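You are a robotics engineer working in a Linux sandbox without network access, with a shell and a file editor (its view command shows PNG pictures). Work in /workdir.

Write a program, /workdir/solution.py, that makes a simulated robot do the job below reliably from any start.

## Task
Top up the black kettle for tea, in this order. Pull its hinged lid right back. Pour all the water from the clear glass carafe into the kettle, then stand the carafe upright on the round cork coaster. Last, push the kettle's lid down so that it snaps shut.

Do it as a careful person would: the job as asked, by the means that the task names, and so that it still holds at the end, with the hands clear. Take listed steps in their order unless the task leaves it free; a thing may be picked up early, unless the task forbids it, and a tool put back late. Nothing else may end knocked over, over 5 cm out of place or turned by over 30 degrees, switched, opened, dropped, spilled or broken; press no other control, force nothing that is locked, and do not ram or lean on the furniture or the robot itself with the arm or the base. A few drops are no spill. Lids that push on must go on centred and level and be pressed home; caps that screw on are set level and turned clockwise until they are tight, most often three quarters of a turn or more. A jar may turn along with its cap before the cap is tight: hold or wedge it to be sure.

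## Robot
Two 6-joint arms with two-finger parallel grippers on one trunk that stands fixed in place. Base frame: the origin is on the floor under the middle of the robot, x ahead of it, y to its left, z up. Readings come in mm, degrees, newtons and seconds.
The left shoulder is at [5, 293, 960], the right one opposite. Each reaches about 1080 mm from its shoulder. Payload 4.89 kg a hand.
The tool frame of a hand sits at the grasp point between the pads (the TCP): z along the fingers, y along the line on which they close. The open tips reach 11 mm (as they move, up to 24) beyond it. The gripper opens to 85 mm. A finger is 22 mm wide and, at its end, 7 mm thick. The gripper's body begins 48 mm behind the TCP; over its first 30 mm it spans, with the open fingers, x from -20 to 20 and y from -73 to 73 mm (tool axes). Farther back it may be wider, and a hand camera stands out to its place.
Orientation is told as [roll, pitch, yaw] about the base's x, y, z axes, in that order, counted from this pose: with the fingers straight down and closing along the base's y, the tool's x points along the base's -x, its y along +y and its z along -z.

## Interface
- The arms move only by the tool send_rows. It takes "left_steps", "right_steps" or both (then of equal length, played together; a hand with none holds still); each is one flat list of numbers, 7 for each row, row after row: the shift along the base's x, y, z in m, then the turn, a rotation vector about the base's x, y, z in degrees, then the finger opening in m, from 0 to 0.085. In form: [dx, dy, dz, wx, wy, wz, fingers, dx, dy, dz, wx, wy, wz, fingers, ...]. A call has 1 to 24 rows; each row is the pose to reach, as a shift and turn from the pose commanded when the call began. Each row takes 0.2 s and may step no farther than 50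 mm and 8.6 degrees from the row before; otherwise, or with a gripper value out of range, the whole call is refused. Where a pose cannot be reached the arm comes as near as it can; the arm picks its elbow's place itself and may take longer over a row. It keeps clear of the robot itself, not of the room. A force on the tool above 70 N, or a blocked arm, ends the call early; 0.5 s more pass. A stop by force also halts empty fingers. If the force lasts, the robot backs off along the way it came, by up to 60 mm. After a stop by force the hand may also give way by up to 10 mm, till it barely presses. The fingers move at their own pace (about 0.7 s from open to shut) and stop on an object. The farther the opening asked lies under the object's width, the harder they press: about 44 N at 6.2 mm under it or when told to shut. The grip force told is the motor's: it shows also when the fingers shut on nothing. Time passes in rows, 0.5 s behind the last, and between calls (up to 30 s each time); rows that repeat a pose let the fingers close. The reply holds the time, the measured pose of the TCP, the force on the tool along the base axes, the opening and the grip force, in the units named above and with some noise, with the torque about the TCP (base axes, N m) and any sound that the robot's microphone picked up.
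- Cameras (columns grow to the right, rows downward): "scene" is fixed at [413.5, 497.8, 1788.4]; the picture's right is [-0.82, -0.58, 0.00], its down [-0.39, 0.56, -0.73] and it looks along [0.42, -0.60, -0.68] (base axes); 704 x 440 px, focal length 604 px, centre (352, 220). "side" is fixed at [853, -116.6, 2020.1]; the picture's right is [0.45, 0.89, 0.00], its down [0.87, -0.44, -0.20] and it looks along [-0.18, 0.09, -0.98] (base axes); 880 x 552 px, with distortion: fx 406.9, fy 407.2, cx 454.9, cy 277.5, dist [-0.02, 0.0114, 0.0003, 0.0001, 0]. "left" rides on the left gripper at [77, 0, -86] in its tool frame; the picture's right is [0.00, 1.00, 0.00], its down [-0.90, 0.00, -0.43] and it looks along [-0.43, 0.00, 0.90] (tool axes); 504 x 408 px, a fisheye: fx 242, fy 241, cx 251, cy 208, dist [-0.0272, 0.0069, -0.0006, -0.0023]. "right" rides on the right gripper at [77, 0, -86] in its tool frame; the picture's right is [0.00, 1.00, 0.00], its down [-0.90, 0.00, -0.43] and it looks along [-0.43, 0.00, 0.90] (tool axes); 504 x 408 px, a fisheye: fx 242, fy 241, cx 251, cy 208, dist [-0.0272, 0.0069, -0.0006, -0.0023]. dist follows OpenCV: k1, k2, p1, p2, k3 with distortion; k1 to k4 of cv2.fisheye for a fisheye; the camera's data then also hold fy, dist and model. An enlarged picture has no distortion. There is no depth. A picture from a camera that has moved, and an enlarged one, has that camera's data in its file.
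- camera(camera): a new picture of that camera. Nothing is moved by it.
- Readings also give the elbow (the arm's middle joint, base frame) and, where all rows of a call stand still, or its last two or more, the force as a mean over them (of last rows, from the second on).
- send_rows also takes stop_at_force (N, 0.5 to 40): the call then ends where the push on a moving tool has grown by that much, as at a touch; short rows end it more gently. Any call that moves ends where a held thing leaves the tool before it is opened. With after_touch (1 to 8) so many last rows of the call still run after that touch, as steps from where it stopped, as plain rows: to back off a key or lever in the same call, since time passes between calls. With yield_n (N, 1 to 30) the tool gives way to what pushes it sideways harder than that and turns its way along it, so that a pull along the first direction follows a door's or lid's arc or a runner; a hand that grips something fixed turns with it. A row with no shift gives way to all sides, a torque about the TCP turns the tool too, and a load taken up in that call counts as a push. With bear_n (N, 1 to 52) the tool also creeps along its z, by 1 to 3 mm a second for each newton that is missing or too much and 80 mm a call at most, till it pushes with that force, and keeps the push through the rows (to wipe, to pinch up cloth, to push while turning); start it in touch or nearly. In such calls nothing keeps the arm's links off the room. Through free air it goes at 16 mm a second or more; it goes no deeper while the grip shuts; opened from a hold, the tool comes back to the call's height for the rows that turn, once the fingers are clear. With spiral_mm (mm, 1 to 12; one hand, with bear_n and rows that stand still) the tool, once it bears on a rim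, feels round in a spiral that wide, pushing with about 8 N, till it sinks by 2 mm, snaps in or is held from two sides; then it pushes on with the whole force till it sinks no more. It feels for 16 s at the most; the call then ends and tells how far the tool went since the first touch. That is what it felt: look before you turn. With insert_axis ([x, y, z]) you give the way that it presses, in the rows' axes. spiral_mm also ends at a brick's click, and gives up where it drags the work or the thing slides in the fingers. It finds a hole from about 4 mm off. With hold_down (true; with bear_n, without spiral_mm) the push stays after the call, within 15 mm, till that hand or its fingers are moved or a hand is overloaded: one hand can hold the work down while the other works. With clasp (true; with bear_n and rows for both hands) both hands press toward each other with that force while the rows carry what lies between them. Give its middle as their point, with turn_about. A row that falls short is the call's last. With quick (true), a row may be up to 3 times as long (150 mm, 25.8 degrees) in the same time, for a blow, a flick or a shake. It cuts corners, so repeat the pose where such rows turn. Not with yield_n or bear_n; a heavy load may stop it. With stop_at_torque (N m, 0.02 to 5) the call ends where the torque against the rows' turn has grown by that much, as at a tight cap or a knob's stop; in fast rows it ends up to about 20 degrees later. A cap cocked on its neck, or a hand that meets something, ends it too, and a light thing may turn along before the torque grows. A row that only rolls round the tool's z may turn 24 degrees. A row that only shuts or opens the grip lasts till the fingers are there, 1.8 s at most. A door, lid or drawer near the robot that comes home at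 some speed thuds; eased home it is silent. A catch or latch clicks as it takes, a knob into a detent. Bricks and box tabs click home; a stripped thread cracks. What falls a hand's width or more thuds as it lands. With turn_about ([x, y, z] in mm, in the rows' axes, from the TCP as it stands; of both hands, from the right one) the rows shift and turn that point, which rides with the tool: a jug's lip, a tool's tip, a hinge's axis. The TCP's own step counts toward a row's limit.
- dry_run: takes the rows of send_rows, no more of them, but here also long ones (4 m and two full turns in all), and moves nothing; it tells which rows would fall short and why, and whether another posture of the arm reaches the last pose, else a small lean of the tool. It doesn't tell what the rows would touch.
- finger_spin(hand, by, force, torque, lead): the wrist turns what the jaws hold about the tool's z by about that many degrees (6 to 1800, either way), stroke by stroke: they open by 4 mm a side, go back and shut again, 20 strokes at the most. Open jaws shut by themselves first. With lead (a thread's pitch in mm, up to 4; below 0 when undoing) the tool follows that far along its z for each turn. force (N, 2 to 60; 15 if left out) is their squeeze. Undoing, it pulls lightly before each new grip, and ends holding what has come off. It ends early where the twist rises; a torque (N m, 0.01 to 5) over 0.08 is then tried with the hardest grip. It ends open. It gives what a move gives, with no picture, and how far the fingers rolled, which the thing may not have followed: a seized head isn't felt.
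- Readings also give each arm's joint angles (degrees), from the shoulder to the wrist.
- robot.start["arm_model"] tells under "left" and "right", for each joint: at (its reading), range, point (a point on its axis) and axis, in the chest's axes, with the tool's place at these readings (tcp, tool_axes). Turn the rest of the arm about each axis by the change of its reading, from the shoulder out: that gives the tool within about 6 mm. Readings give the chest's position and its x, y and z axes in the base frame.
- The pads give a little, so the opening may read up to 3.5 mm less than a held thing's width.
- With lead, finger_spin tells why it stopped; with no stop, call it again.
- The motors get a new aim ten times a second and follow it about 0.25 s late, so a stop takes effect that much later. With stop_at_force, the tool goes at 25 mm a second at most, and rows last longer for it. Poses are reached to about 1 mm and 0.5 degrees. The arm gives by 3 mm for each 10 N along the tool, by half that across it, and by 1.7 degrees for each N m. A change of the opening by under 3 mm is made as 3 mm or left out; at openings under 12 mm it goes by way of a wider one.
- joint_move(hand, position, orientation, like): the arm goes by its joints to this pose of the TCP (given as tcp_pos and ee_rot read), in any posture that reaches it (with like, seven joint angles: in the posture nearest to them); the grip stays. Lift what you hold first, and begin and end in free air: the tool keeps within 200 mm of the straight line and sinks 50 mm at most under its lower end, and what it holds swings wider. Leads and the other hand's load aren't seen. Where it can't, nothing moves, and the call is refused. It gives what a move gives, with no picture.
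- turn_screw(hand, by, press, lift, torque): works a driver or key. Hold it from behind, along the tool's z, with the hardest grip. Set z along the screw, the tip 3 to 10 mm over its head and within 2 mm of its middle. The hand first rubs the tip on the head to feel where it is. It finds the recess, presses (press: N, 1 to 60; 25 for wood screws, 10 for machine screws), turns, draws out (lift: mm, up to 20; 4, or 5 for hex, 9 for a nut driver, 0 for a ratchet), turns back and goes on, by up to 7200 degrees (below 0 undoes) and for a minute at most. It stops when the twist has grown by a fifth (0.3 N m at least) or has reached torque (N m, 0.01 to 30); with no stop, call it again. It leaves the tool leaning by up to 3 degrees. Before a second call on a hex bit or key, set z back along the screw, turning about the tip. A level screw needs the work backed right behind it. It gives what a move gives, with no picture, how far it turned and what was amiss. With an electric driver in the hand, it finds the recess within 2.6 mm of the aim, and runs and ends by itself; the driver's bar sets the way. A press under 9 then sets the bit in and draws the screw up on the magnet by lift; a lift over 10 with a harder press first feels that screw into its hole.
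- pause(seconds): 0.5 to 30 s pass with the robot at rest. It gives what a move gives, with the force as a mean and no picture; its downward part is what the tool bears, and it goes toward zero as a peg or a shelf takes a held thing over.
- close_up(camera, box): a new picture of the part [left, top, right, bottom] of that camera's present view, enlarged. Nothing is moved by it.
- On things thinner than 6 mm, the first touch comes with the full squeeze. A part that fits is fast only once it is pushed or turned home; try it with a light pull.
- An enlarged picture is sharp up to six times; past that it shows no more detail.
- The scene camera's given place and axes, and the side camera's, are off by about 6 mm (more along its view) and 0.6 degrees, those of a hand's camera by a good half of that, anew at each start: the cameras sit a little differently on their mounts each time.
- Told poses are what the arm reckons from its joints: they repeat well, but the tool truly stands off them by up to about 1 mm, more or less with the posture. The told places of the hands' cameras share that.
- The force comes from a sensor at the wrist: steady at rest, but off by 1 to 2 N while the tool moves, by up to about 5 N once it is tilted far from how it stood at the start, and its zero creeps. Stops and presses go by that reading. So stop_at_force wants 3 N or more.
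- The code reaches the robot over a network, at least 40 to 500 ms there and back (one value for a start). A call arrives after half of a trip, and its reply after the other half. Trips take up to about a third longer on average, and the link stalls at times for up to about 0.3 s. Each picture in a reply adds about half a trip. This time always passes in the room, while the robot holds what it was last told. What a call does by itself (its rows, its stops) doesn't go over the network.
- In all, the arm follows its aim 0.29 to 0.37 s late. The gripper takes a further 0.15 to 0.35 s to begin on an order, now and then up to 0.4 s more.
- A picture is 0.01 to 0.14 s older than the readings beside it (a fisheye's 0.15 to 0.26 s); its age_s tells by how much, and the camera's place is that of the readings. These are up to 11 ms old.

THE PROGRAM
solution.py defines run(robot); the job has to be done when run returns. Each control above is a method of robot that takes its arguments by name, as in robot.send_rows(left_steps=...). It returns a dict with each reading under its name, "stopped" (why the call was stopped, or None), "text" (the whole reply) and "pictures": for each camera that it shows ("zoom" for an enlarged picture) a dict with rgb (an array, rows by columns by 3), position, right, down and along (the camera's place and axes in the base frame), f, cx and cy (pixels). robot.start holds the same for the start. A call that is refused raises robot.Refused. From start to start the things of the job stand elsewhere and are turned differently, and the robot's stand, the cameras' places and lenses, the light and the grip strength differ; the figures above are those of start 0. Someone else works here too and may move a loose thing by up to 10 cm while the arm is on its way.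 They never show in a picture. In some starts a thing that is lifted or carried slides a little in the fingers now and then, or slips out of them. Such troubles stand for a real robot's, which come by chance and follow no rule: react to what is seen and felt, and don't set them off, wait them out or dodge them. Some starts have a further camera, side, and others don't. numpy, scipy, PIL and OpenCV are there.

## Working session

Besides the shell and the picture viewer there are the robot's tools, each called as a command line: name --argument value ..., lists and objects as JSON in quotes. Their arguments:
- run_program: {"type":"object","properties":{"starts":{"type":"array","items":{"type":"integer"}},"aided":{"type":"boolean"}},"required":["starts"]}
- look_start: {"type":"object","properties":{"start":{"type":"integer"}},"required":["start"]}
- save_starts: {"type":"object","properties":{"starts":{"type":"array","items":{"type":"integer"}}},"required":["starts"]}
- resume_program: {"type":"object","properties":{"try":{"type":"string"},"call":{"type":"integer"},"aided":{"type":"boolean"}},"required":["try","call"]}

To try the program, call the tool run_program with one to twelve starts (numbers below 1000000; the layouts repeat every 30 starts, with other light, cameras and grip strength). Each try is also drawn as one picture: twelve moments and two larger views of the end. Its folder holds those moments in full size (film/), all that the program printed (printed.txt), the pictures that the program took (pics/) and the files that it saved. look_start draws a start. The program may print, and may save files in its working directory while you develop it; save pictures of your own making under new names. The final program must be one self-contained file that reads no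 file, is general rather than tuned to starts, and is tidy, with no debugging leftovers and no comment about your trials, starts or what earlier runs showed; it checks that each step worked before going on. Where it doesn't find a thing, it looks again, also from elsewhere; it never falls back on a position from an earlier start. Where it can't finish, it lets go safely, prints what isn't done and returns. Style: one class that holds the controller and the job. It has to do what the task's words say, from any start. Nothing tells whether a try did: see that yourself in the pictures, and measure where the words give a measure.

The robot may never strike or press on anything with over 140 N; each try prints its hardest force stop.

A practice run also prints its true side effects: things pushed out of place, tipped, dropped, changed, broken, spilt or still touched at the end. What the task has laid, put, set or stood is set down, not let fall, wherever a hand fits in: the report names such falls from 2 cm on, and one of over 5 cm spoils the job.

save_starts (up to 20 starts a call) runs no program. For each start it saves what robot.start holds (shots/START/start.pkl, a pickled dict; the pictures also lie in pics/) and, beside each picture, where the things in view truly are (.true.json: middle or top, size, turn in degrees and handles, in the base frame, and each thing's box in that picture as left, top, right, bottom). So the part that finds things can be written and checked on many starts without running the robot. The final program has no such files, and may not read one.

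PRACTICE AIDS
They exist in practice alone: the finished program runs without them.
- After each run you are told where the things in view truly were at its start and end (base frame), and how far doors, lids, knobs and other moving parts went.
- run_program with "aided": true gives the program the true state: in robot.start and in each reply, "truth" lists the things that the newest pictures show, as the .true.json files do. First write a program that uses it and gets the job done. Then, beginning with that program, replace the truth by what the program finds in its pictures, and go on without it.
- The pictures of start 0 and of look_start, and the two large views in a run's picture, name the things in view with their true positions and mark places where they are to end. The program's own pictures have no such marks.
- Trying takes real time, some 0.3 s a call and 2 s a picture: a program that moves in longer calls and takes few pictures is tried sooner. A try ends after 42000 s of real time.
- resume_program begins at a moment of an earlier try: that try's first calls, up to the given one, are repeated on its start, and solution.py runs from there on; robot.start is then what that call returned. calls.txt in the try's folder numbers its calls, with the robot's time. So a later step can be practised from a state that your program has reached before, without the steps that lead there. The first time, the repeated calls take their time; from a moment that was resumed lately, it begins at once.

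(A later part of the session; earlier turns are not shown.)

```bash
cd /workdir && sed -n 330,660p final.py
```

```text
    rise = np.where(shades == FAINT, 3 * np.abs(rise), np.maximum(rise * shades, 0))
    return rise ** 2 / (rise.max(1, keepdims=True) ** 2 + 0.05 ** 2)


def calibrate(views, model, guess, spread):
    """Fit model(values) and the cameras' turns together. Gives the mended views, values and match."""
    def mended(view, values):
        return dict(view, mount=np.r_[view['mount'][:3], values[:3] if view['hand'] == LEFT else values[3:6]])

    turns = {view['hand']: view['mount'][3:] for view in views}
    values, match = fit(views, lambda v, seen: (mended(seen, v), model(v[6:])),
                        np.r_[turns[LEFT], turns[RIGHT], guess], [0.4] * 6 + spread, COARSE_TO_FINE)
    return [mended(view, values) for view in views], values[6:], match


# ----------------------------------------------------------------------------------------- the job

class KettleJob:
    """Drives the two arms and their cameras through the job, and checks each step."""

    ATTEMPTS = 4
    WIDE_OPEN = 85
    WORK_MIDDLE = np.array([900, -50, 850.])
    WORK_REACH = (400, 500)
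    MOVE_REACH = 130
    CARRY_HEIGHT, HOVER_HEIGHT = 70, 22
    LOOKOUTS = [{LEFT: (350, 200, 1380), RIGHT: (350, -220, 1380)},
                {LEFT: (470, 330, 1330), RIGHT: (470, -380, 1330)},
                {LEFT: (430, 110, 1470), RIGHT: (430, -190, 1470)}]
    KNOB_AXES = aim(-30, 18)
    # Tilt of the carafe, and its lip's distance from the kettle's axis and height over the rim.
    LIP_PATH = np.array([(0, 130, 110), (30, 78, 80), (45, 55, 66), (60, 35, 54), (75, 26, 43),
                         (90, 25, 29), (100, 25, 23), (110, 25, 20)]).T

    def __init__(self, robot):
        self.robot, self.state = robot, robot.start
        self.opening = dict.fromkeys(HANDS, self.WIDE_OPEN)
        self.mount = {hand: np.zeros(6) for hand in HANDS}
        self.lens = {hand: self.read_lens(hand) for hand in HANDS}
        self.kettle = self.heading = self.lid = self.carafe = self.coaster = None
        self.in_hand = None  # The held carafe's neck in the tool's frame, and its lean about the pads.
        self.on_knob = None  # The left hand's pose and the lid's angle when the knob was gripped.
        self.push = 0.0  # The force with which the right hand holds the kettle down.
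        self.poured = 0.0

    def run(self):
        plan = [('find the things', self.survey), ('open the lid', self.open_lid),
                ('pour the water', self.pour), ('stand the carafe on the coaster', self.stand_carafe),
                ('shut the lid', self.shut_lid)]
        for number, (name, step) in enumerate(plan):
            if not self.attempt(name, step):
                print('Not done:', ', '.join(name for name, _ in plan[number:]))
                return
        print('Done: the water is in the kettle, the carafe is on the coaster and the lid is shut.')

    def attempt(self, name, step):
        """Run a step; after a trouble let go, take the hands clear and begin it anew."""
        troubles = (RuntimeError, self.robot.Refused)
        for _ in range(self.ATTEMPTS):
            try:
                step()
                return True
            except troubles as trouble:
                print(f'Could not {name}: {trouble}')
            try:
                self.let_go()
            except troubles as trouble:
                print(f'Could not take the hands clear: {trouble}')
        return False

    @staticmethod
    def require(condition, trouble):
        if not condition:
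            raise RuntimeError(trouble)

    # ---- arms

    def pose(self, hand):
        rotation = Rotation.from_euler('xyz', self.state[hand + '_ee_rot'], degrees=True)
        return np.array(self.state[hand + '_tcp_pos']), rotation.as_matrix() @ turn(180 * Y)

    def width(self, hand):
        return self.state[hand + '_gripper_width']

    def upward_force(self, hand, seconds=0.5):
        self.state = self.robot.pause(seconds=seconds)
        return self.state[hand + '_mean force'][2]

    def move(self, hand, *poses, step=45, opening=None, exact=True, touch=None):
        """Go through the poses in rows of at most step. Tells whether a touch of that force ended it."""
        if opening is not None:
            self.opening[hand] = opening
        path = [self.pose(hand)]
        for pose in poses:
            last = path[-1]
            count = int(max(np.linalg.norm(pose[0] - last[0]) / step,
                            np.linalg.norm(turn_between(last[1], pose[1])) / 7.5)) + 1
            path += [blend(last, pose, (row + 1) / count) for row in range(count)]
        for first in range(1, len(path), 24):
            part, (position, axes) = path[first:first + 24], self.pose(hand)
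            rows = [np.r_[(p - position) / 1000, turn_between(axes, a), self.opening[hand] / 1000]
                    for p, a in part]
            options = {'stop_at_force': touch} if touch else {}
            self.state = self.robot.send_rows(**{hand + '_steps': np.ravel(rows).tolist()}, **options)
            if self.state['stopped']:
                self.require(touch, f'the {hand} arm was stopped: {self.state["stopped"]}')
                return True
            if exact and not touch:
                miss = np.linalg.norm(self.pose(hand)[0] - part[-1][0])
                self.require(miss < 8, f'the {hand} hand fell {miss:.0f} mm short')
        return False

    def rise(self, hand, height, **options):
        return self.move(hand, behind(self.pose(hand), 0, height), **options)

    def grip(self, hand, opening):
        """Drive the fingers to the opening; gives the width at which they end."""
        self.move(hand, *[self.pose(hand)] * 3, opening=opening, exact=False)
        return self.width(hand)

    def release(self, hand):
        """Open the fingers where they hold something, and draw the hand straight back."""
        if hand == RIGHT and self.push:
            self.rise(RIGHT, 0.62 * self.push, exact=False)
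            self.push = 0.0
        if self.opening[hand] < 45:
            self.grip(hand, np.clip(2 * self.width(hand), 45, self.WIDE_OPEN))
        self.move(hand, behind(self.pose(hand), 60), step=15, exact=False)

    def withdraw(self, hand):
        """Let go and take the hand back to its lookout."""
        lookout = self.LOOKOUTS[0][hand]
        if np.linalg.norm(self.pose(hand)[0] - lookout) > 150:
            self.release(hand)
            self.move(hand, behind(self.pose(hand), 55, 40), exact=False)
        self.look(hand, lookout, self.WORK_MIDDLE)

    def let_go(self):
        """Stand a held carafe back where it was taken from, and take both hands clear."""
        self.withdraw(LEFT)
        if self.holds_carafe():
            if self.tilt() > 10:
                self.tip(0, 5)
            axes = self.side_axes(self.carafe, 3)
            self.carry(self.carafe + (NECK + self.CARRY_HEIGHT) * Z, axes)
            self.set_down(self.carafe, axes)
        self.in_hand = None
        self.withdraw(RIGHT)

    # ---- cameras

    def read_lens(self, hand):
        picture, (position, axes) = self.robot.start['pictures'][hand], self.pose(hand)
        return dict(eye=(picture['position'] - position) @ axes, f=picture['f'],
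                    axes=np.array([picture['right'], picture['down'], picture['along']]) @ axes,
                    centre=np.array([picture['cx'], picture['cy']]), size=picture['rgb'].shape[1::-1])

    def look(self, hand, eye, target):
        """Bring the hand's camera to the eye, with the target in view clear of the fingers."""
        sight = target - eye
        axes = aim(heading_of(sight), np.degrees(np.arctan2(-sight[2], np.hypot(*sight[:2]))) + 8)
        self.move(hand, (eye - axes @ self.lens[hand]['eye'], axes), opening=self.WIDE_OPEN, exact=False)

    def zoom(self, hand, middle, radius):
        """A view of what lies within the radius of the middle."""
        lens, (position, axes) = self.lens[hand], self.pose(hand)
        sight = lens['axes'] @ ((middle - position) @ axes - lens['eye'])
        aside = np.hypot(*sight[:2]) + 1e-9
        centre = lens['centre'] + lens['f'] * np.arctan2(aside, sight[2]) * sight[:2] / aside
        half = lens['f'] * np.arctan(radius / np.linalg.norm(sight))
        box = np.clip([centre - half, centre + half], 0, lens['size']).astype(int)
        picture = self.robot.close_up(camera=hand, box=box.ravel().tolist())['pictures']['zoom']
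        return make_view(picture, hand, (position, axes), self.mount[hand])

    def from_lookouts(self, find, trouble):
        """Go from one pair of lookouts to the next till find succeeds there."""
        for lookout in self.LOOKOUTS:
            for hand in HANDS:
                self.look(hand, lookout[hand], self.WORK_MIDDLE)
            if find():
                return
        raise RuntimeError(trouble)

    def overview(self):
        return [self.zoom(hand, self.WORK_MIDDLE, 570) for hand in HANDS]

    def places_on_worktop(self, views, model):
        """The likeliest places of the model on the worktop, clear of the kettle and of each other."""
        middle = np.r_[self.WORK_MIDDLE[:2], self.kettle[2]]
        places = search(views, model, middle, (*self.WORK_REACH, 0), 4, 0.9)[0]
        places = places[apart(places, self.kettle) > 140]
        for _ in range(3):
            yield places[0]
            places = places[apart(places, places[0]) > 60]

    # ---- finding things

    def survey(self):
        self.from_lookouts(lambda: all(self.see_pads(hand) for hand in HANDS), 'the fingers are not in view')
        self.from_lookouts(self.find_kettle, 'no kettle in view')
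        self.from_lookouts(self.find_coaster, 'no coaster in view')
        self.from_lookouts(self.find_carafe, 'no carafe in view')

    def see_pads(self, hand):
        """Measure the camera's shift on its mount from the hand's own finger pads."""
        position, axes = self.pose(hand)
        view = dict(self.zoom(hand, position, 69), mount=np.zeros(6))
        pads, shifts = posed(pads_model(), position, axes), grid(*[spaced(15, 1)] * 3)
        guess = shifts[scan([view], [pads], shifts @ axes.T, 1).argmax()]
        shift, match = fit([view], lambda v, seen: (dict(seen, mount=np.r_[v, 0, 0, 0]), pads),
                           guess, [3, 3, 3], (2, 1.5, 1.2, 1, 1, 1))
        self.mount[hand] = np.r_[shift, 0, 0, 0]
        return match > 0.55

    def find_kettle(self):
        """Find the kettle, and with it the worktop's height and the cameras' turns on their mounts."""
        place = search(self.overview(), KETTLE_BULK, self.WORK_MIDDLE, (*self.WORK_REACH, 150), 10, 2)[0][0]
        far = [self.zoom(hand, place + 115 * Z, 190) for hand in HANDS]
        places, scores = search(far, KETTLE_BULK, place, (24, 24, 24), 4, 3)
        if scores[0] < 0.33:
            return False
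        self.kettle, self.heading = places[0], 0
        near = self.circle_kettle()
        place = search(near, KETTLE_BULK, self.kettle, (28, 28, 28), 4, 3)[0][0]
        views, place, _ = calibrate(far + near, lambda v: posed(KETTLE_BULK, v), place, [10, 10, 10])
        headings = spaced(45, 3)
        models = [posed(KETTLE_FITTINGS, place, turn(heading * Z)) for heading in headings]
        self.heading = headings[scan(views[:2], models, grid(0, 0, 0), 2).argmax()]
        views, values, match = calibrate(views, lambda v: kettle_model(v[:3], v[3], v[4], DARK),
                                         np.r_[place, self.heading, self.guess_lid(views, place)], [9, 9, 9, 5, 3])
        if match < 0.5:
            return False
        self.kettle, self.heading, self.lid = values[:3], values[3], values[4]
        self.mount = {view['hand']: view['mount'] for view in views}
        return True

    def view_kettle(self, heading):
        knob = self.kettle + KNOB[2] * Z
        self.look(LEFT, knob - 295 * toward(self.heading + heading) + 60 * Z, knob - 40 * Z)
        return self.zoom(LEFT, knob - 50 * Z, 185)

    def circle_kettle(self):
        """Views of the kettle from three sides; the left hand ends facing the knob."""
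        return [self.view_kettle(heading) for heading in (-55, -10, -35)]

    def guess_lid(self, views, position):
        angles = np.linspace(0, LID_OPEN, 13)
        models = [kettle_model(position, self.heading, angle) for angle in angles]
        return angles[scan(views, models, grid(spaced(4, 2), spaced(4, 2), 0), 2).max(1).argmax()]

    def fit_kettle(self, views, position, lid, spread):
        """The kettle's place, heading and lid angle near a guess, and how well they match."""
        values, match = fit(views, lambda v, seen: (seen, kettle_model(np.r_[v[:2], position[2]], v[2], v[3])),
                            np.r_[position[:2], self.heading, lid], spread, COARSE_TO_FINE[1:])
        return (np.r_[values[:2], position[2]], values[2], values[3]), match

    def see_kettle(self, views, tolerance=0, lid_hidden=False):
        """Look for the kettle round its last place, and take a change beyond the tolerance over."""
        bulk = posed(KETTLE_BULK, 0 * Z, turn(self.heading * Z))
        place = search(views, bulk, self.kettle, (self.MOVE_REACH, self.MOVE_REACH, 0), 4, 2)[0][0]
        lid = self.lid if lid_hidden else self.guess_lid(views, place)
        (place, heading, lid), match = self.fit_kettle(views, place, lid, [10, 10, 5, 0.1 if lid_hidden else 5])
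        if match < 0.45:
            return False
        if apart(place, self.kettle) > tolerance:
            self.kettle, self.heading = place, heading
        self.lid = lid
        return True

    def measure_kettle(self):
        if not self.see_kettle(self.circle_kettle()):
            self.from_lookouts(self.find_kettle, 'the kettle is no longer in view')

    def see_knob(self):
        """Refine the kettle's place and the lid's angle from just before the knob."""
        view = self.zoom(LEFT, self.on_lid(KNOB, self.lid)[0], 85)
        found, match = self.fit_kettle([view], self.kettle, self.lid, [3, 3, 2, 3])
        self.require(match > 0.36 and apart(found[0], self.kettle) < 8, 'the lid is not where it was')
        self.kettle, self.heading, self.lid = found

    def find_coaster(self):
        for place in self.places_on_worktop([tinted(view) for view in self.overview()], COASTER):
            if self.see_coaster([self.zoom(hand, place, 120) for hand in HANDS], place, 30):
                return True
        return False

    def see_coaster(self, views, near, reach, least=0.6):
        views = [tinted(view) for view in views]
        places, scores = search(views, COASTER, near, (reach, reach, 0), 2, 1.2)
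        if scores[0] < least:
            return False
        self.coaster = self.settle(views, COASTER, places[0], (2, 1.5, 1, 1))
        return True

    def find_carafe(self):
        for place in self.places_on_worktop(self.overview(), CARAFE):
            if self.see_carafe(HANDS, place, 30):
                return True
        return False

    def see_carafe(self, hands, near, reach):
        near = np.r_[near[:2], self.kettle[2] + COASTER_TOP * (apart(near, self.coaster) < 50)]
        views = [self.zoom(hand, near + 125 * Z, 180) for hand in hands]
        places, scores = search(views, CARAFE, near, (reach, reach, 0), 2, 1.2)
        best = np.argmax(apart(places, self.kettle) > 140)
        if scores[best] < 0.36:
            return False
        self.carafe = self.settle(views, CARAFE, places[best], (3, 2.5, 2, 2))
        return True

    @staticmethod
    def settle(views, model, place, blurs):
        """Refine the place of a round thing that stands at a known height."""
        shift = fit(views, lambda v, seen: (seen, posed(model, place + np.r_[v, 0])), [0, 0], [5, 5], blurs)[0]
        return place + np.r_[shift, 0]

    def see_held_carafe(self, view):
        """Measure how the carafe sits in the right hand, where it may sag, slide and lean."""
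        position, axes = self.pose(RIGHT)

        def model(values):
            upright = axes @ turn(values[3] * Y) @ aim(0).T
            return posed(CARAFE, position + axes @ values[:3] - NECK * upright[:, 2], upright)

        leans, slides = spaced(12, 1), grid(range(0, 17, 2), 0, spaced(30, 1.5) - 5)
        scores = scan([view], [model(np.r_[0, 0, 0, lean]) for lean in leans], slides @ axes.T, 1.2)
        if scores.max() < 0.33:
            return False
        lean, slide = np.unravel_index(scores.argmax(), scores.shape)
        self.in_hand = fit([view], lambda v, seen: (seen, model(v)), np.r_[slides[slide], leans[lean]],
                           [1, 0.5, 5, 2], (3, 2.5, 2, 2))[0]
```

```bash
cd /workdir && sed -n 660,1000p final.py
```

```text
                           [1, 0.5, 5, 2], (3, 2.5, 2, 2))[0]
        return True

    def watch(self, eyes, middle, radius, see, trouble):
        """Look at the held carafe and its goal with the left camera, from one eye after another."""
        seen = False
        for eye in eyes:
            self.look(LEFT, eye, middle)
            view = self.zoom(LEFT, middle, radius)
            seen = see(view) or seen
            if self.see_held_carafe(view) and seen:
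                break
        self.require(seen, trouble)
        self.require(self.holds_carafe(), 'the carafe has left the hand')

    # ---- the lid

    def on_kettle(self, position, axes):
        return swung((self.kettle + position, axes), self.kettle, self.heading * Z)

    def on_lid(self, position, angle):
        """The pose of a point of the lid at that angle, with the axes of the hand on the knob."""
        return self.on_kettle(*swung((position, self.KNOB_AXES), HINGE, angle * X))

    def knob_grip(self):
        return self.on_lid(KNOB - self.KNOB_AXES @ [4.5, 0, 12], self.lid)

    def take_knob(self):
        self.move(LEFT, behind(self.knob_grip(), 65, 15 * np.cos(np.radians(self.lid))), opening=50)
        self.see_knob()
        self.move(LEFT, self.knob_grip(), step=15)
        self.require(19 < self.grip(LEFT, 10) < 28, 'the fingers missed the knob')
        self.on_knob = self.pose(LEFT), self.lid

    def swing_lid(self, angle, pace):
        """Lead the gripped knob round the hinge to that angle, by about pace degrees a row."""
        (start, first), (hinge, axes) = self.on_knob, self.on_kettle(HINGE, np.eye(3))
        arc = [swung(start, hinge, (value - first) * axes[:, 0]) for value in steps(self.lid, angle, pace)]
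        self.move(LEFT, *arc, exact=False)
        self.require(self.width(LEFT) > 15, 'the knob slipped from the fingers')
        self.lid = angle

    def plan_hold(self):
        """Choose the grip on the handle's top bar.

        The right arm has to keep clear of the carafe, the kettle and the left arm. The firmest grip
        has one finger over the bar and one under it.
        """
        left_arm, choices = arm_balls(LEFT, self.knob_grip(), 50), []
        self.require(left_arm is not None, 'the knob is out of reach')
        for heading, pitch, flip in grid(range(0, 91, 9), range(10, 81, 10), (1, -1)):
            along = aim(heading, pitch)[:, 2]
            if along @ Y > 0.4 + pitch / 250:
                continue
            across = flip * np.cross(along, Y) / np.linalg.norm(np.cross(along, Y))
            grip = behind(self.on_kettle(HANDLE_TOP, np.c_[np.cross(across, along), across, along]), 6)
            way = [blend(self.pose(RIGHT), behind(grip, 115, 40), share) for share in (0.25, 0.5, 0.75, 1)]
            arms = [arm_balls(RIGHT, pose, 45) for pose in way + [behind(grip, 55), grip]]
            if all(arm is not None for arm in arms):
                balls = np.vstack(arms)
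                room = min(room_to_round(balls, self.carafe, CARAFE_PROFILE), room_between(balls, left_arm),
                           room_to_round(balls, self.kettle, KETTLE_PROFILE) + 10)
                if room > 0:
                    merit = np.interp(room, (0, 22, 35), (0, 22, 25)) + 12 * abs(across @ Z) - 8 * along @ Y
                    choices.append((merit + flip, grip))
        self.require(choices, 'there is no room to hold the handle')
        return max(choices, key=lambda choice: choice[0])[1]

    def hold_kettle(self):
        """Press the kettle down by its handle, so that the pull on the catch cannot lift it."""
        self.withdraw(RIGHT)
        if not self.see_carafe([RIGHT], self.carafe, 8):
            self.from_lookouts(self.find_carafe, 'no carafe in view')
            self.measure_kettle()
        grip, before = self.plan_hold(), self.kettle
        self.move(RIGHT, behind(grip, 115, 40), opening=45)
        self.move(RIGHT, behind(grip, 55))
        seen = self.see_kettle([self.zoom(LEFT, self.kettle + 180 * Z, 175)], 8)
        self.require(seen and self.kettle is before, 'the kettle is not where it was')
        self.move(RIGHT, grip, step=15)
        self.require(19 < self.grip(RIGHT, 0) < 30, 'the fingers missed the handle')
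        rest = self.upward_force(RIGHT)
        self.rise(RIGHT, -18, step=1, touch=38)
        self.push = max(self.upward_force(RIGHT) - rest, 0)
        self.require(self.push > 10, 'the handle gave way')

    def free_catch(self):
        """Lift the gripped knob till the pull on it is gone."""
        rest = self.upward_force(LEFT)
        for angle in (11, 15, 19):
            self.swing_lid(angle, 0.5)
            if rest - self.upward_force(LEFT) < 7:
                return
        self.swing_lid(self.on_knob[1], 1)
        raise RuntimeError('the catch does not give')

    def open_lid(self):
        self.measure_kettle()
        if self.lid < 8:
            self.hold_kettle()
            self.take_knob()
            self.free_catch()
            self.withdraw(RIGHT)
        elif self.lid < LID_OPEN - 6:
            self.take_knob()
        else:
            return
        self.swing_lid(LID_OPEN - 4, 5)
        self.swing_lid(LID_OPEN + 0.5, 1.5)
        self.release(LEFT)
        self.measure_kettle()
        self.require(self.lid > LID_OPEN - 6, f'the lid stands at {self.lid:.0f} degrees')

    def shut_lid(self):
        """Lower the lid onto its catch by the knob, then press on the knob with the shut fingers."""
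        self.measure_kettle()
        if self.lid > 8:
            self.take_knob()
            self.swing_lid(8, 4)
            self.swing_lid(2.5, 1.5)
            self.release(LEFT)
        clear = behind(self.knob_grip(), 60, 15)
        self.move(LEFT, clear, opening=50)
        self.see_knob()
        on_top = self.on_lid(KNOB + 5 * Z + 2 * toward(-30) - self.KNOB_AXES @ [11, 0, 24], 0)
        self.move(LEFT, behind(on_top, 20, 25), opening=0)
        self.move(LEFT, behind(on_top, 0, 10))
        for depth, force in ((21, 22), (8, 10), (8, 10)):
            self.rise(LEFT, -depth, step=0.9, touch=force)
            clicked = 'click' in self.state['text']
            if clicked:
                break
        self.move(LEFT, behind(on_top, 0, 25), exact=False)
        self.move(LEFT, clear, opening=50)
        self.lid = 1.4
        self.see_knob()
        self.require(self.lid < (4 if clicked else 1.4), 'the lid has not snapped shut')
        self.withdraw(LEFT)

    # ---- the carafe

    def holds_carafe(self):
        return self.in_hand is not None and self.width(RIGHT) > 45

    def neck_pose(self):
        position, axes = self.pose(RIGHT)
        return position + axes @ self.in_hand[:3], axes @ turn(self.in_hand[3] * Y)

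    def tilt(self):
        return np.degrees(np.arccos(np.clip(-self.neck_pose()[1][2, 0], -1, 1)))

    def move_neck(self, *poses, **options):
        """Like move, for the poses of the held carafe's neck."""
        tools = [(position, axes @ turn(-self.in_hand[3] * Y)) for position, axes in poses]
        touched = self.move(RIGHT, *[(p - a @ self.in_hand[:3], a) for p, a in tools], **options)
        self.require(self.holds_carafe(), 'the carafe has left the hand')
        return touched

    @staticmethod
    def side_axes(place, swing):
        """Level tool axes toward a place, swung to the left of the line from the right shoulder."""
        return aim(heading_of(place - SHOULDER[RIGHT]) + swing)

    def face_carafe(self, foot, axes):
        self.look(RIGHT, foot - 300 * axes[:, 2] + 385 * Z, foot + 135 * Z)

    def take_carafe(self):
        for _ in range(self.ATTEMPTS):
            before = self.carafe
            self.look(LEFT, self.kettle + [-400, 20, 455], before + 125 * Z)
            self.face_carafe(before, self.side_axes(before, 3))
            if not self.see_carafe(HANDS, before, self.MOVE_REACH):
                self.from_lookouts(self.find_carafe, 'no carafe in view')
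            elif apart(before, self.carafe) < 12:
                break
        else:
            raise RuntimeError('the carafe does not keep its place')
        foot = self.carafe
        grip = behind((foot + NECK * Z, self.side_axes(foot, 3)), 3)
        for back in (135, 62):
            self.move(RIGHT, behind(grip, back), step=30)
            self.require(self.see_carafe([LEFT], foot, 30) and apart(foot, self.carafe) < 9,
                         'the carafe is not where it was')
        self.carafe = foot
        self.move(RIGHT, grip, step=20)
        rest = self.upward_force(RIGHT)
        self.require(48 < self.grip(RIGHT, 0) < 63, 'the fingers missed the neck')
        self.in_hand = np.array([1, 0, 3, 0.])
        self.rise(RIGHT, self.CARRY_HEIGHT, step=10)
        self.require(rest - self.upward_force(RIGHT) > 2 and self.holds_carafe(), 'the carafe did not come up')

    def carry(self, neck, axes):
        """Carry the upright carafe round the front of the kettle, clear of its handle and switch."""
        start = self.neck_pose()
        first, last = (np.array([(heading_of(p - self.kettle) - self.heading) % 360, apart(p, self.kettle),
                                 p[2] - self.kettle[2], heading_of(a[:, 2])]) for p, a in (start, (neck, axes)))
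        poses = []
        for time in np.linspace(0, 1, int(apart(start[0], neck) / 22) + 3)[1:-1]:
            bearing, radius, height, heading = first + (last - first) * time * (1 + time * (3 - 2 * time)) / 2
            radius = max(radius, np.interp(bearing, (170, 240), (160, 205)))
            poses.append((self.kettle + radius * toward(bearing + self.heading) + height * Z, aim(heading)))
        self.move_neck(*poses, (neck, axes))

    def pour_pose(self, tilt):
        """The neck's pose at that tilt: the carafe rolls about the fingers, its lip over the mouth."""
        distance, height = (np.interp(tilt, self.LIP_PATH[0], row) for row in self.LIP_PATH[1:])
        lip = distance * toward(165) + (RIM + height) * Z
        upright = lip - 36 * toward(-48) - 54 * Z, aim(42)
        return self.on_kettle(*swung(upright, lip, tilt * toward(42)))

    def tip(self, tilt, pace):
        """Roll the carafe to the tilt, by about pace degrees a row."""
        self.move_neck(*map(self.pour_pose, steps(self.tilt(), tilt, pace)))

    def drain(self):
        """Wait till the tipped carafe no longer gets lighter."""
        force = self.upward_force(RIGHT, 1.5)
        for _ in range(10):
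            before, force = force, self.upward_force(RIGHT, 1.5)
            if force - before < 0.1:
                return
        raise RuntimeError('the weight does not settle')

    def pour(self):
        if not self.holds_carafe():
            if self.lid < LID_OPEN - 10:
                self.open_lid()
            self.take_carafe()
        eyes = [self.kettle + 380 * toward(bearing) + 485 * Z for bearing in (125, 145, 110)]
        middle = self.kettle + 185 * Z - 70 * X
        self.look(LEFT, eyes[0], middle)
        self.carry(*self.pour_pose(0))
        full = self.upward_force(RIGHT)
        for tilt, next_tilt in ((0, 56), (56, 72)):
            self.watch(eyes, middle, 230, lambda view: self.see_kettle([view], 8, lid_hidden=tilt > 0),
                       'the kettle is not in view')
            self.require(self.lid > LID_OPEN - 10, 'the lid is no longer open')
            self.move_neck(self.pour_pose(tilt), step=8)
            self.tip(next_tilt, 4)
        self.tip(120, 1)
        self.drain()
        self.tip(0, 5)
        self.poured += self.upward_force(RIGHT) - full
        self.require(self.poured > 1, 'the carafe has not become lighter')

    def set_down(self, foot, axes):
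        """Lower the carafe till its foot bears at that place, and let go of it."""
        self.move_neck((foot + (NECK + self.HOVER_HEIGHT) * Z, axes), step=15)
        hanging = self.upward_force(RIGHT)
        for _ in range(6):
            if not self.move_neck((foot + (NECK - 25) * Z, axes), step=1.2, touch=4):
                break
            self.rise(RIGHT, -3, step=1, exact=False)
            if self.upward_force(RIGHT) - hanging > 2:
                self.carafe, self.in_hand = foot, None
                self.release(RIGHT)
                return
        self.rise(RIGHT, self.CARRY_HEIGHT, step=15, exact=False)
        raise RuntimeError('the carafe found no rest')

    def watch_coaster(self):
        """Look at the coaster under the held carafe; tells whether it has kept its place."""
        before = self.coaster
        eye = np.array([min(before[0] - 130, self.kettle[0] - 330), before[1] + 330, before[2] + 380])
        self.watch([eye, eye + [-70, 0, -60], eye + [0, 40, 90]], before + 125 * Z, 215,
                   lambda view: self.see_coaster([view], before, self.MOVE_REACH), 'the coaster is not in view')
        if apart(before, self.coaster) < 6:
            self.coaster = before
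        return apart(before, self.coaster) < 12

    def stand_carafe(self):
        if not self.holds_carafe():
            self.from_lookouts(self.find_coaster, 'no coaster in view')
            self.from_lookouts(self.find_carafe, 'no carafe in view')
            if apart(self.carafe, self.coaster) < 12:
                return
            self.take_carafe()
        for _ in range(self.ATTEMPTS):
            axes = self.side_axes(self.coaster, 15)
            self.carry(self.coaster + (NECK + self.CARRY_HEIGHT) * Z, axes)
            if self.watch_coaster():
                self.move_neck((self.coaster + (NECK + COASTER_TOP + self.HOVER_HEIGHT) * Z, axes), step=15)
                if self.watch_coaster():
                    break
                self.rise(RIGHT, self.CARRY_HEIGHT - COASTER_TOP - self.HOVER_HEIGHT, step=15)
        else:
            raise RuntimeError('the coaster does not keep its place')
        self.set_down(self.coaster + COASTER_TOP * Z, axes)
        self.face_carafe(self.carafe, axes)
        views = [self.zoom(hand, self.coaster, 150) for hand in HANDS]
        self.require(self.see_coaster(views, self.coaster, 30, 0.45) and self.see_carafe(HANDS, self.carafe, 30)
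                     and apart(self.carafe, self.coaster) < 12, 'the carafe is not seen on the coaster')
        self.withdraw(RIGHT)


def run(robot):
    KettleJob(robot).run()
```

```bash
cd /workdir && cp final.py solution.py && python3 -c "import ast;ast.parse(open('solution.py').read())" && grep -n "open(\|truth\|import " solution.py; cmp final.py solution.py && echo same
```

```text
9:import cv2
10:import numpy as np
11:from scipy import ndimage
12:from scipy.spatial.transform import Rotation
same
```

run_program --starts '[20,21,22,23,24,25,26,27,28,29]' --aided false

```text
start 20: the program ran to its end; ended at 270 s after 143 calls; force stops 0; side effects: none; picture: runs/018_start20/film.png
truly, at the start (base frame, mm): kettle lid middle [851.0, 185.0, 1060.0], turned to -0.0 degrees (shut 0.0, open 82.0); carafe middle [973.0, -179.0, 970.0], turned 91.0 degrees; kettle middle [850.0, 157.0, 959.0], turned -90.0 degrees; coaster middle [567.0, -114.0, 848.0], turned 70.0 degrees
truly, at the end (base frame, mm): kettle lid middle [851.0, 183.0, 1060.0], turned to -0.0 degrees (shut 0.0, open 82.0); carafe middle [568.0, -113.0, 976.0], turned 125.0 degrees; kettle middle [850.0, 155.0, 959.0], turned -91.0 degrees; coaster middle [567.0, -114.0, 848.0], turned 70.0 degrees
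truly, parts that move: kettle lid turns from 0 (shut) to 82 (open) degrees: -0 at the start, -0 to 82 on the way, -0 at the end; kettle switch turns from 0 (shut) to 14 (open) degrees: 0 at the start, 0 to 0 on the way, 0 at the end; kitchen scale tare button slides from 0 (shut) to 2 (open) mm: -0 at the start, -0 to -0 on the way, -0 at the end; top sink counter drawer slides from 0 (shut) to 485 (open) mm: 0 at the start, 0 to 0 on the way, 0 at the end; tap spout turns from 0 (shut) to 60 (open) degrees: 0 at the start, 0 to 0 on the way, 0 at the end; tap lever turns from 0 (shut) to 40 (open) degrees: 0 at the start, 0 to 0 on the way, 0 at the end
Done: the water is in the kettle, the carafe is on the coaster and the lid is shut.

start 21: the program ran to its end; ended at 314 s after 142 calls; force stops 0; side effects: none; picture: runs/018_start21/film.png
truly, at the start (base frame, mm): kettle lid middle [901.0, 185.0, 1060.0], turned to -0.0 degrees (shut 0.0, open 82.0); carafe middle [897.0, -188.0, 970.0], turned 133.0 degrees; kettle middle [900.0, 157.0, 959.0], turned -90.0 degrees; coaster middle [818.0, -32.0, 848.0], turned 171.0 degrees
truly, at the end (base frame, mm): kettle lid middle [904.0, 182.0, 1060.0], turned to -0.0 degrees (shut 0.0, open 82.0); carafe middle [818.0, -30.0, 976.0], turned 160.0 degrees; kettle middle [903.0, 154.0, 959.0], turned -91.0 degrees; coaster middle [818.0, -32.0, 848.0], turned 171.0 degrees
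truly, parts that move: kettle lid turns from 0 (shut) to 82 (open) degrees: -0 at the start, -0 to 81.8 on the way, -0 at the end; kettle switch turns from 0 (shut) to 14 (open) degrees: 0 at the start, 0 to 0 on the way, 0 at the end; kitchen scale tare button slides from 0 (shut) to 2 (open) mm: -0 at the start, -0 to -0 on the way, -0 at the end; top sink counter drawer slides from 0 (shut) to 485 (open) mm: 0 at the start, 0 to 0 on the way, 0 at the end; tap spout turns from 0 (shut) to 60 (open) degrees: 0 at the start, 0 to 0 on the way, 0 at the end
Done: the water is in the kettle, the carafe is on the coaster and the lid is shut.

start 22: the program ran to its end; ended at 255 s after 142 calls; force stops 0; side effects: none; picture: runs/018_start22/film.png
truly, at the start (base frame, mm): kettle lid middle [901.0, 85.0, 1060.0], turned to -0.0 degrees (shut 0.0, open 82.0); carafe middle [884.0, -137.0, 970.0], turned -112.0 degrees; kettle middle [900.0, 57.0, 959.0], turned -90.0 degrees; coaster middle [659.0, -280.0, 848.0], turned 58.0 degrees
truly, at the end (base frame, mm): kettle lid middle [903.0, 82.0, 1060.0], turned to -0.0 degrees (shut 0.0, open 82.0); carafe middle [659.0, -283.0, 976.0], turned -102.0 degrees; kettle middle [902.0, 54.0, 959.0], turned -92.0 degrees; coaster middle [659.0, -280.0, 848.0], turned 58.0 degrees
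truly, parts that move: kettle lid turns from 0 (shut) to 82 (open) degrees: -0 at the start, -0 to 82 on the way, -0 at the end; kettle switch turns from 0 (shut) to 14 (open) degrees: 0 at the start, 0 to 0 on the way, 0 at the end; kitchen scale tare button slides from 0 (shut) to 2 (open) mm: -0 at the start, -0 to -0 on the way, -0 at the end; top sink counter drawer slides from 0 (shut) to 485 (open) mm: 0 at the start, 0 to 0 on the way, 0 at the end
Done: the water is in the kettle, the carafe is on the coaster and the lid is shut.

start 23: the program ran to its end; ended at 280 s after 143 calls; force stops 0; side effects: none; picture: runs/018_start23/film.png
truly, at the start (base frame, mm): kettle lid middle [901.0, 85.0, 1060.0], turned to -0.0 degrees (shut 0.0, open 82.0); carafe middle [829.0, -191.0, 970.0], turned 38.0 degrees; kettle middle [900.0, 57.0, 959.0], turned -90.0 degrees; coaster middle [621.0, -238.0, 848.0], turned -173.0 degrees
truly, at the end (base frame, mm): kettle lid middle [902.0, 83.0, 1060.0], turned to -0.0 degrees (shut 0.0, open 82.0); carafe middle [619.0, -238.0, 976.0], turned 52.0 degrees; kettle middle [901.0, 55.0, 959.0], turned -91.0 degrees; coaster middle [621.0, -238.0, 848.0], turned -173.0 degrees
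truly, parts that move: kettle lid turns from 0 (shut) to 82 (open) degrees: -0 at the start, -0 to 82 on the way, -0 at the end; kettle switch turns from 0 (shut) to 14 (open) degrees: 0 at the start, 0 to 0 on the way, 0 at the end; kitchen scale tare button slides from 0 (shut) to 2 (open) mm: -0 at the start, -0 to -0 on the way, -0 at the end; top sink counter drawer slides from 0 (shut) to 485 (open) mm: 0 at the start, 0 to 0 on the way, 0 at the end
Done: the water is in the kettle, the carafe is on the coaster and the lid is shut.

start 24: the program ran to its end; ended at 228 s after 142 calls; force stops 0; side effects: none; picture: runs/018_start24/film.png
truly, at the start (base frame, mm): kettle lid middle [851.0, 135.0, 1060.0], turned to -0.0 degrees (shut 0.0, open 82.0); carafe middle [916.0, -143.0, 970.0], turned -75.0 degrees; kettle middle [850.0, 107.0, 959.0], turned -90.0 degrees; coaster middle [635.0, -130.0, 848.0], turned -79.0 degrees
truly, at the end (base frame, mm): kettle lid middle [853.0, 134.0, 1060.0], turned to -0.0 degrees (shut 0.0, open 82.0); carafe middle [636.0, -130.0, 976.0], turned -57.0 degrees; kettle middle [852.0, 106.0, 959.0], turned -91.0 degrees; coaster middle [635.0, -130.0, 848.0], turned -79.0 degrees
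truly, parts that move: kettle lid turns from 0 (shut) to 82 (open) degrees: -0 at the start, -0 to 81.7 on the way, -0 at the end; kettle switch turns from 0 (shut) to 14 (open) degrees: 0 at the start, 0 to 0 on the way, 0 at the end; kitchen scale tare button slides from 0 (shut) to 2 (open) mm: -0 at the start, -0 to -0 on the way, -0 at the end; top sink counter drawer slides from 0 (shut) to 485 (open) mm: 0 at the start, 0 to 0 on the way, 0 at the end; tap spout turns from 0 (shut) to 60 (open) degrees: 0 at the start, 0 to 0 on the way, 0 at the end
Done: the water is in the kettle, the carafe is on the coaster and the lid is shut.

start 25: the program ran to its end; ended at 304 s after 156 calls; force stops 0; side effects: none; picture: runs/018_start25/film.png
truly, at the start (base frame, mm): kettle lid middle [901.0, 135.0, 1060.0], turned to -0.0 degrees (shut 0.0, open 82.0); carafe middle [1020.0, -147.0, 970.0], turned -48.0 degrees; kettle middle [900.0, 107.0, 959.0], turned -90.0 degrees; coaster middle [621.0, -123.0, 848.0], turned 68.0 degrees
truly, at the end (base frame, mm): kettle lid middle [903.0, 132.0, 1060.0], turned to -0.0 degrees (shut 0.0, open 82.0); carafe middle [622.0, -124.0, 976.0], turned -24.0 degrees; kettle middle [901.0, 104.0, 959.0], turned -91.0 degrees; coaster middle [621.0, -123.0, 848.0], turned 67.0 degrees
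truly, parts that move: kettle lid turns from 0 (shut) to 82 (open) degrees: -0 at the start, -0 to 81.8 on the way, -0 at the end; kettle switch turns from 0 (shut) to 14 (open) degrees: 0 at the start, 0 to 0 on the way, 0 at the end; kitchen scale tare button slides from 0 (shut) to 2 (open) mm: -0 at the start, -0 to -0 on the way, -0 at the end; top sink counter drawer slides from 0 (shut) to 485 (open) mm: 0 at the start, 0 to 0 on the way, 0 at the end; tap spout turns from 0 (shut) to 60 (open) degrees: 0 at the start, 0 to 0 on the way, 0 at the end
Done: the water is in the kettle, the carafe is on the coaster and the lid is shut.

start 26: the program ran to its end; ended at 273 s after 142 calls; force stops 0; side effects: none; picture: runs/018_start26/film.png
truly, at the start (base frame, mm): kettle lid middle [951.0, 185.0, 1060.0], turned to -0.0 degrees (shut 0.0, open 82.0); carafe middle [1048.0, -180.0, 970.0], turned 160.0 degrees; kettle middle [950.0, 157.0, 959.0], turned -90.0 degrees; coaster middle [749.0, -154.0, 848.0], turned -110.0 degrees
truly, at the end (base frame, mm): kettle lid middle [952.0, 182.0, 1060.0], turned to -0.0 degrees (shut 0.0, open 82.0); carafe middle [750.0, -154.0, 976.0], turned -179.0 degrees; kettle middle [951.0, 154.0, 959.0], turned -91.0 degrees; coaster middle [749.0, -154.0, 848.0], turned -110.0 degrees
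truly, parts that move: kettle lid turns from 0 (shut) to 82 (open) degrees: -0 at the start, -0 to 82 on the way, -0 at the end; kettle switch turns from 0 (shut) to 14 (open) degrees: 0 at the start, 0 to 0 on the way, 0 at the end; kitchen scale tare button slides from 0 (shut) to 2 (open) mm: -0 at the start, -0 to -0 on the way, -0 at the end; top sink counter drawer slides from 0 (shut) to 485 (open) mm: 0 at the start, 0 to 0 on the way, 0 at the end; tap spout turns from 0 (shut) to 60 (open) degrees: 0 at the start, 0 to 0 on the way, 0 at the end; tap lever turns from 0 (shut) to 40 (open) degrees: 0 at the start, 0 to 0 on the way, 0 at the end
Done: the water is in the kettle, the carafe is on the coaster and the lid is shut.

start 27: the program ran to its end; ended at 250 s after 148 calls; force stops 0; side effects: none; picture: runs/018_start27/film.png
truly, at the start (base frame, mm): kettle lid middle [901.0, 85.0, 1060.0], turned to -0.0 degrees (shut 0.0, open 82.0); carafe middle [986.0, -244.0, 970.0], turned -57.0 degrees; kettle middle [900.0, 57.0, 959.0], turned -90.0 degrees; coaster middle [771.0, -227.0, 848.0], turned 35.0 degrees
truly, at the end (base frame, mm): kettle lid middle [903.0, 84.0, 1060.0], turned to -0.0 degrees (shut 0.0, open 82.0); carafe middle [767.0, -229.0, 976.0], turned -49.0 degrees; kettle middle [902.0, 56.0, 959.0], turned -90.0 degrees; coaster middle [771.0, -227.0, 848.0], turned 35.0 degrees
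truly, parts that move: kettle lid turns from 0 (shut) to 82 (open) degrees: -0 at the start, -0 to 82 on the way, -0 at the end; kettle switch turns from 0 (shut) to 14 (open) degrees: 0 at the start, 0 to 0 on the way, 0 at the end; kitchen scale tare button slides from 0 (shut) to 2 (open) mm: -0 at the start, -0 to -0 on the way, -0 at the end; top sink counter drawer slides from 0 (shut) to 485 (open) mm: 0 at the start, 0 to 0 on the way, 0 at the end; tap spout turns from 0 (shut) to 60 (open) degrees: 0 at the start, 0 to 0 on the way, 0 at the end
Done: the water is in the kettle, the carafe is on the coaster and the lid is shut.

start 28: the program ran to its end; ended at 246 s after 142 calls; force stops 0; side effects: none; picture: runs/018_start28/film.png
truly, at the start (base frame, mm): kettle lid middle [951.0, 185.0, 1060.0], turned to -0.0 degrees (shut 0.0, open 82.0); carafe middle [989.0, -182.0, 970.0], turned -81.0 degrees; kettle middle [950.0, 157.0, 959.0], turned -90.0 degrees; coaster middle [721.0, -79.0, 848.0], turned -108.0 degrees
truly, at the end (base frame, mm): kettle lid middle [953.0, 184.0, 1060.0], turned to -0.0 degrees (shut 0.0, open 82.0); carafe middle [722.0, -78.0, 976.0], turned -58.0 degrees; kettle middle [952.0, 156.0, 959.0], turned -91.0 degrees; coaster middle [721.0, -79.0, 848.0], turned -108.0 degrees
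truly, parts that move: kettle lid turns from 0 (shut) to 82 (open) degrees: -0 at the start, -0 to 82 on the way, -0 at the end; kettle switch turns from 0 (shut) to 14 (open) degrees: 0 at the start, 0 to 0 on the way, 0 at the end; kitchen scale tare button slides from 0 (shut) to 2 (open) mm: -0 at the start, -0 to -0 on the way, -0 at the end; top sink counter drawer slides from 0 (shut) to 485 (open) mm: 0 at the start, 0 to 0 on the way, 0 at the end; tap spout turns from 0 (shut) to 60 (open) degrees: 0 at the start, 0 to 0 on the way, 0 at the end; tap lever turns from 0 (shut) to 40 (open) degrees: 0 at the start, 0 to 0 on the way, 0 at the end
Done: the water is in the kettle, the carafe is on the coaster and the lid is shut.

start 29: the program ran to its end; ended at 277 s after 146 calls; force stops 0; side effects: none; picture: runs/018_start29/film.png
truly, at the start (base frame, mm): kettle lid middle [901.0, 135.0, 1060.0], turned to -0.0 degrees (shut 0.0, open 82.0); carafe middle [1044.0, -118.0, 970.0], turned -176.0 degrees; kettle middle [900.0, 107.0, 959.0], turned -90.0 degrees; coaster middle [664.0, -229.0, 848.0], turned -29.0 degrees
truly, at the end (base frame, mm): kettle lid middle [901.0, 133.0, 1060.0], turned to -0.0 degrees (shut 0.0, open 82.0); carafe middle [665.0, -229.0, 976.0], turned -162.0 degrees; kettle middle [901.0, 105.0, 959.0], turned -90.0 degrees; coaster middle [664.0, -229.0, 848.0], turned -29.0 degrees
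truly, parts that move: kettle lid turns from 0 (shut) to 82 (open) degrees: -0 at the start, -0 to 82 on the way, -0 at the end; kettle switch turns from 0 (shut) to 14 (open) degrees: 0 at the start, 0 to 0 on the way, 0 at the end; kitchen scale tare button slides from 0 (shut) to 2 (open) mm: -0 at the start, -0 to -0 on the way, -0 at the end; top sink counter drawer slides from 0 (shut) to 485 (open) mm: 0 at the start, 0 to 0 on the way, 0 at the end; tap spout turns from 0 (shut) to 60 (open) degrees: 0 at the start, 0 to 0 on the way, 0 at the end
Done: the water is in the kettle, the carafe is on the coaster and the lid is shut.
```

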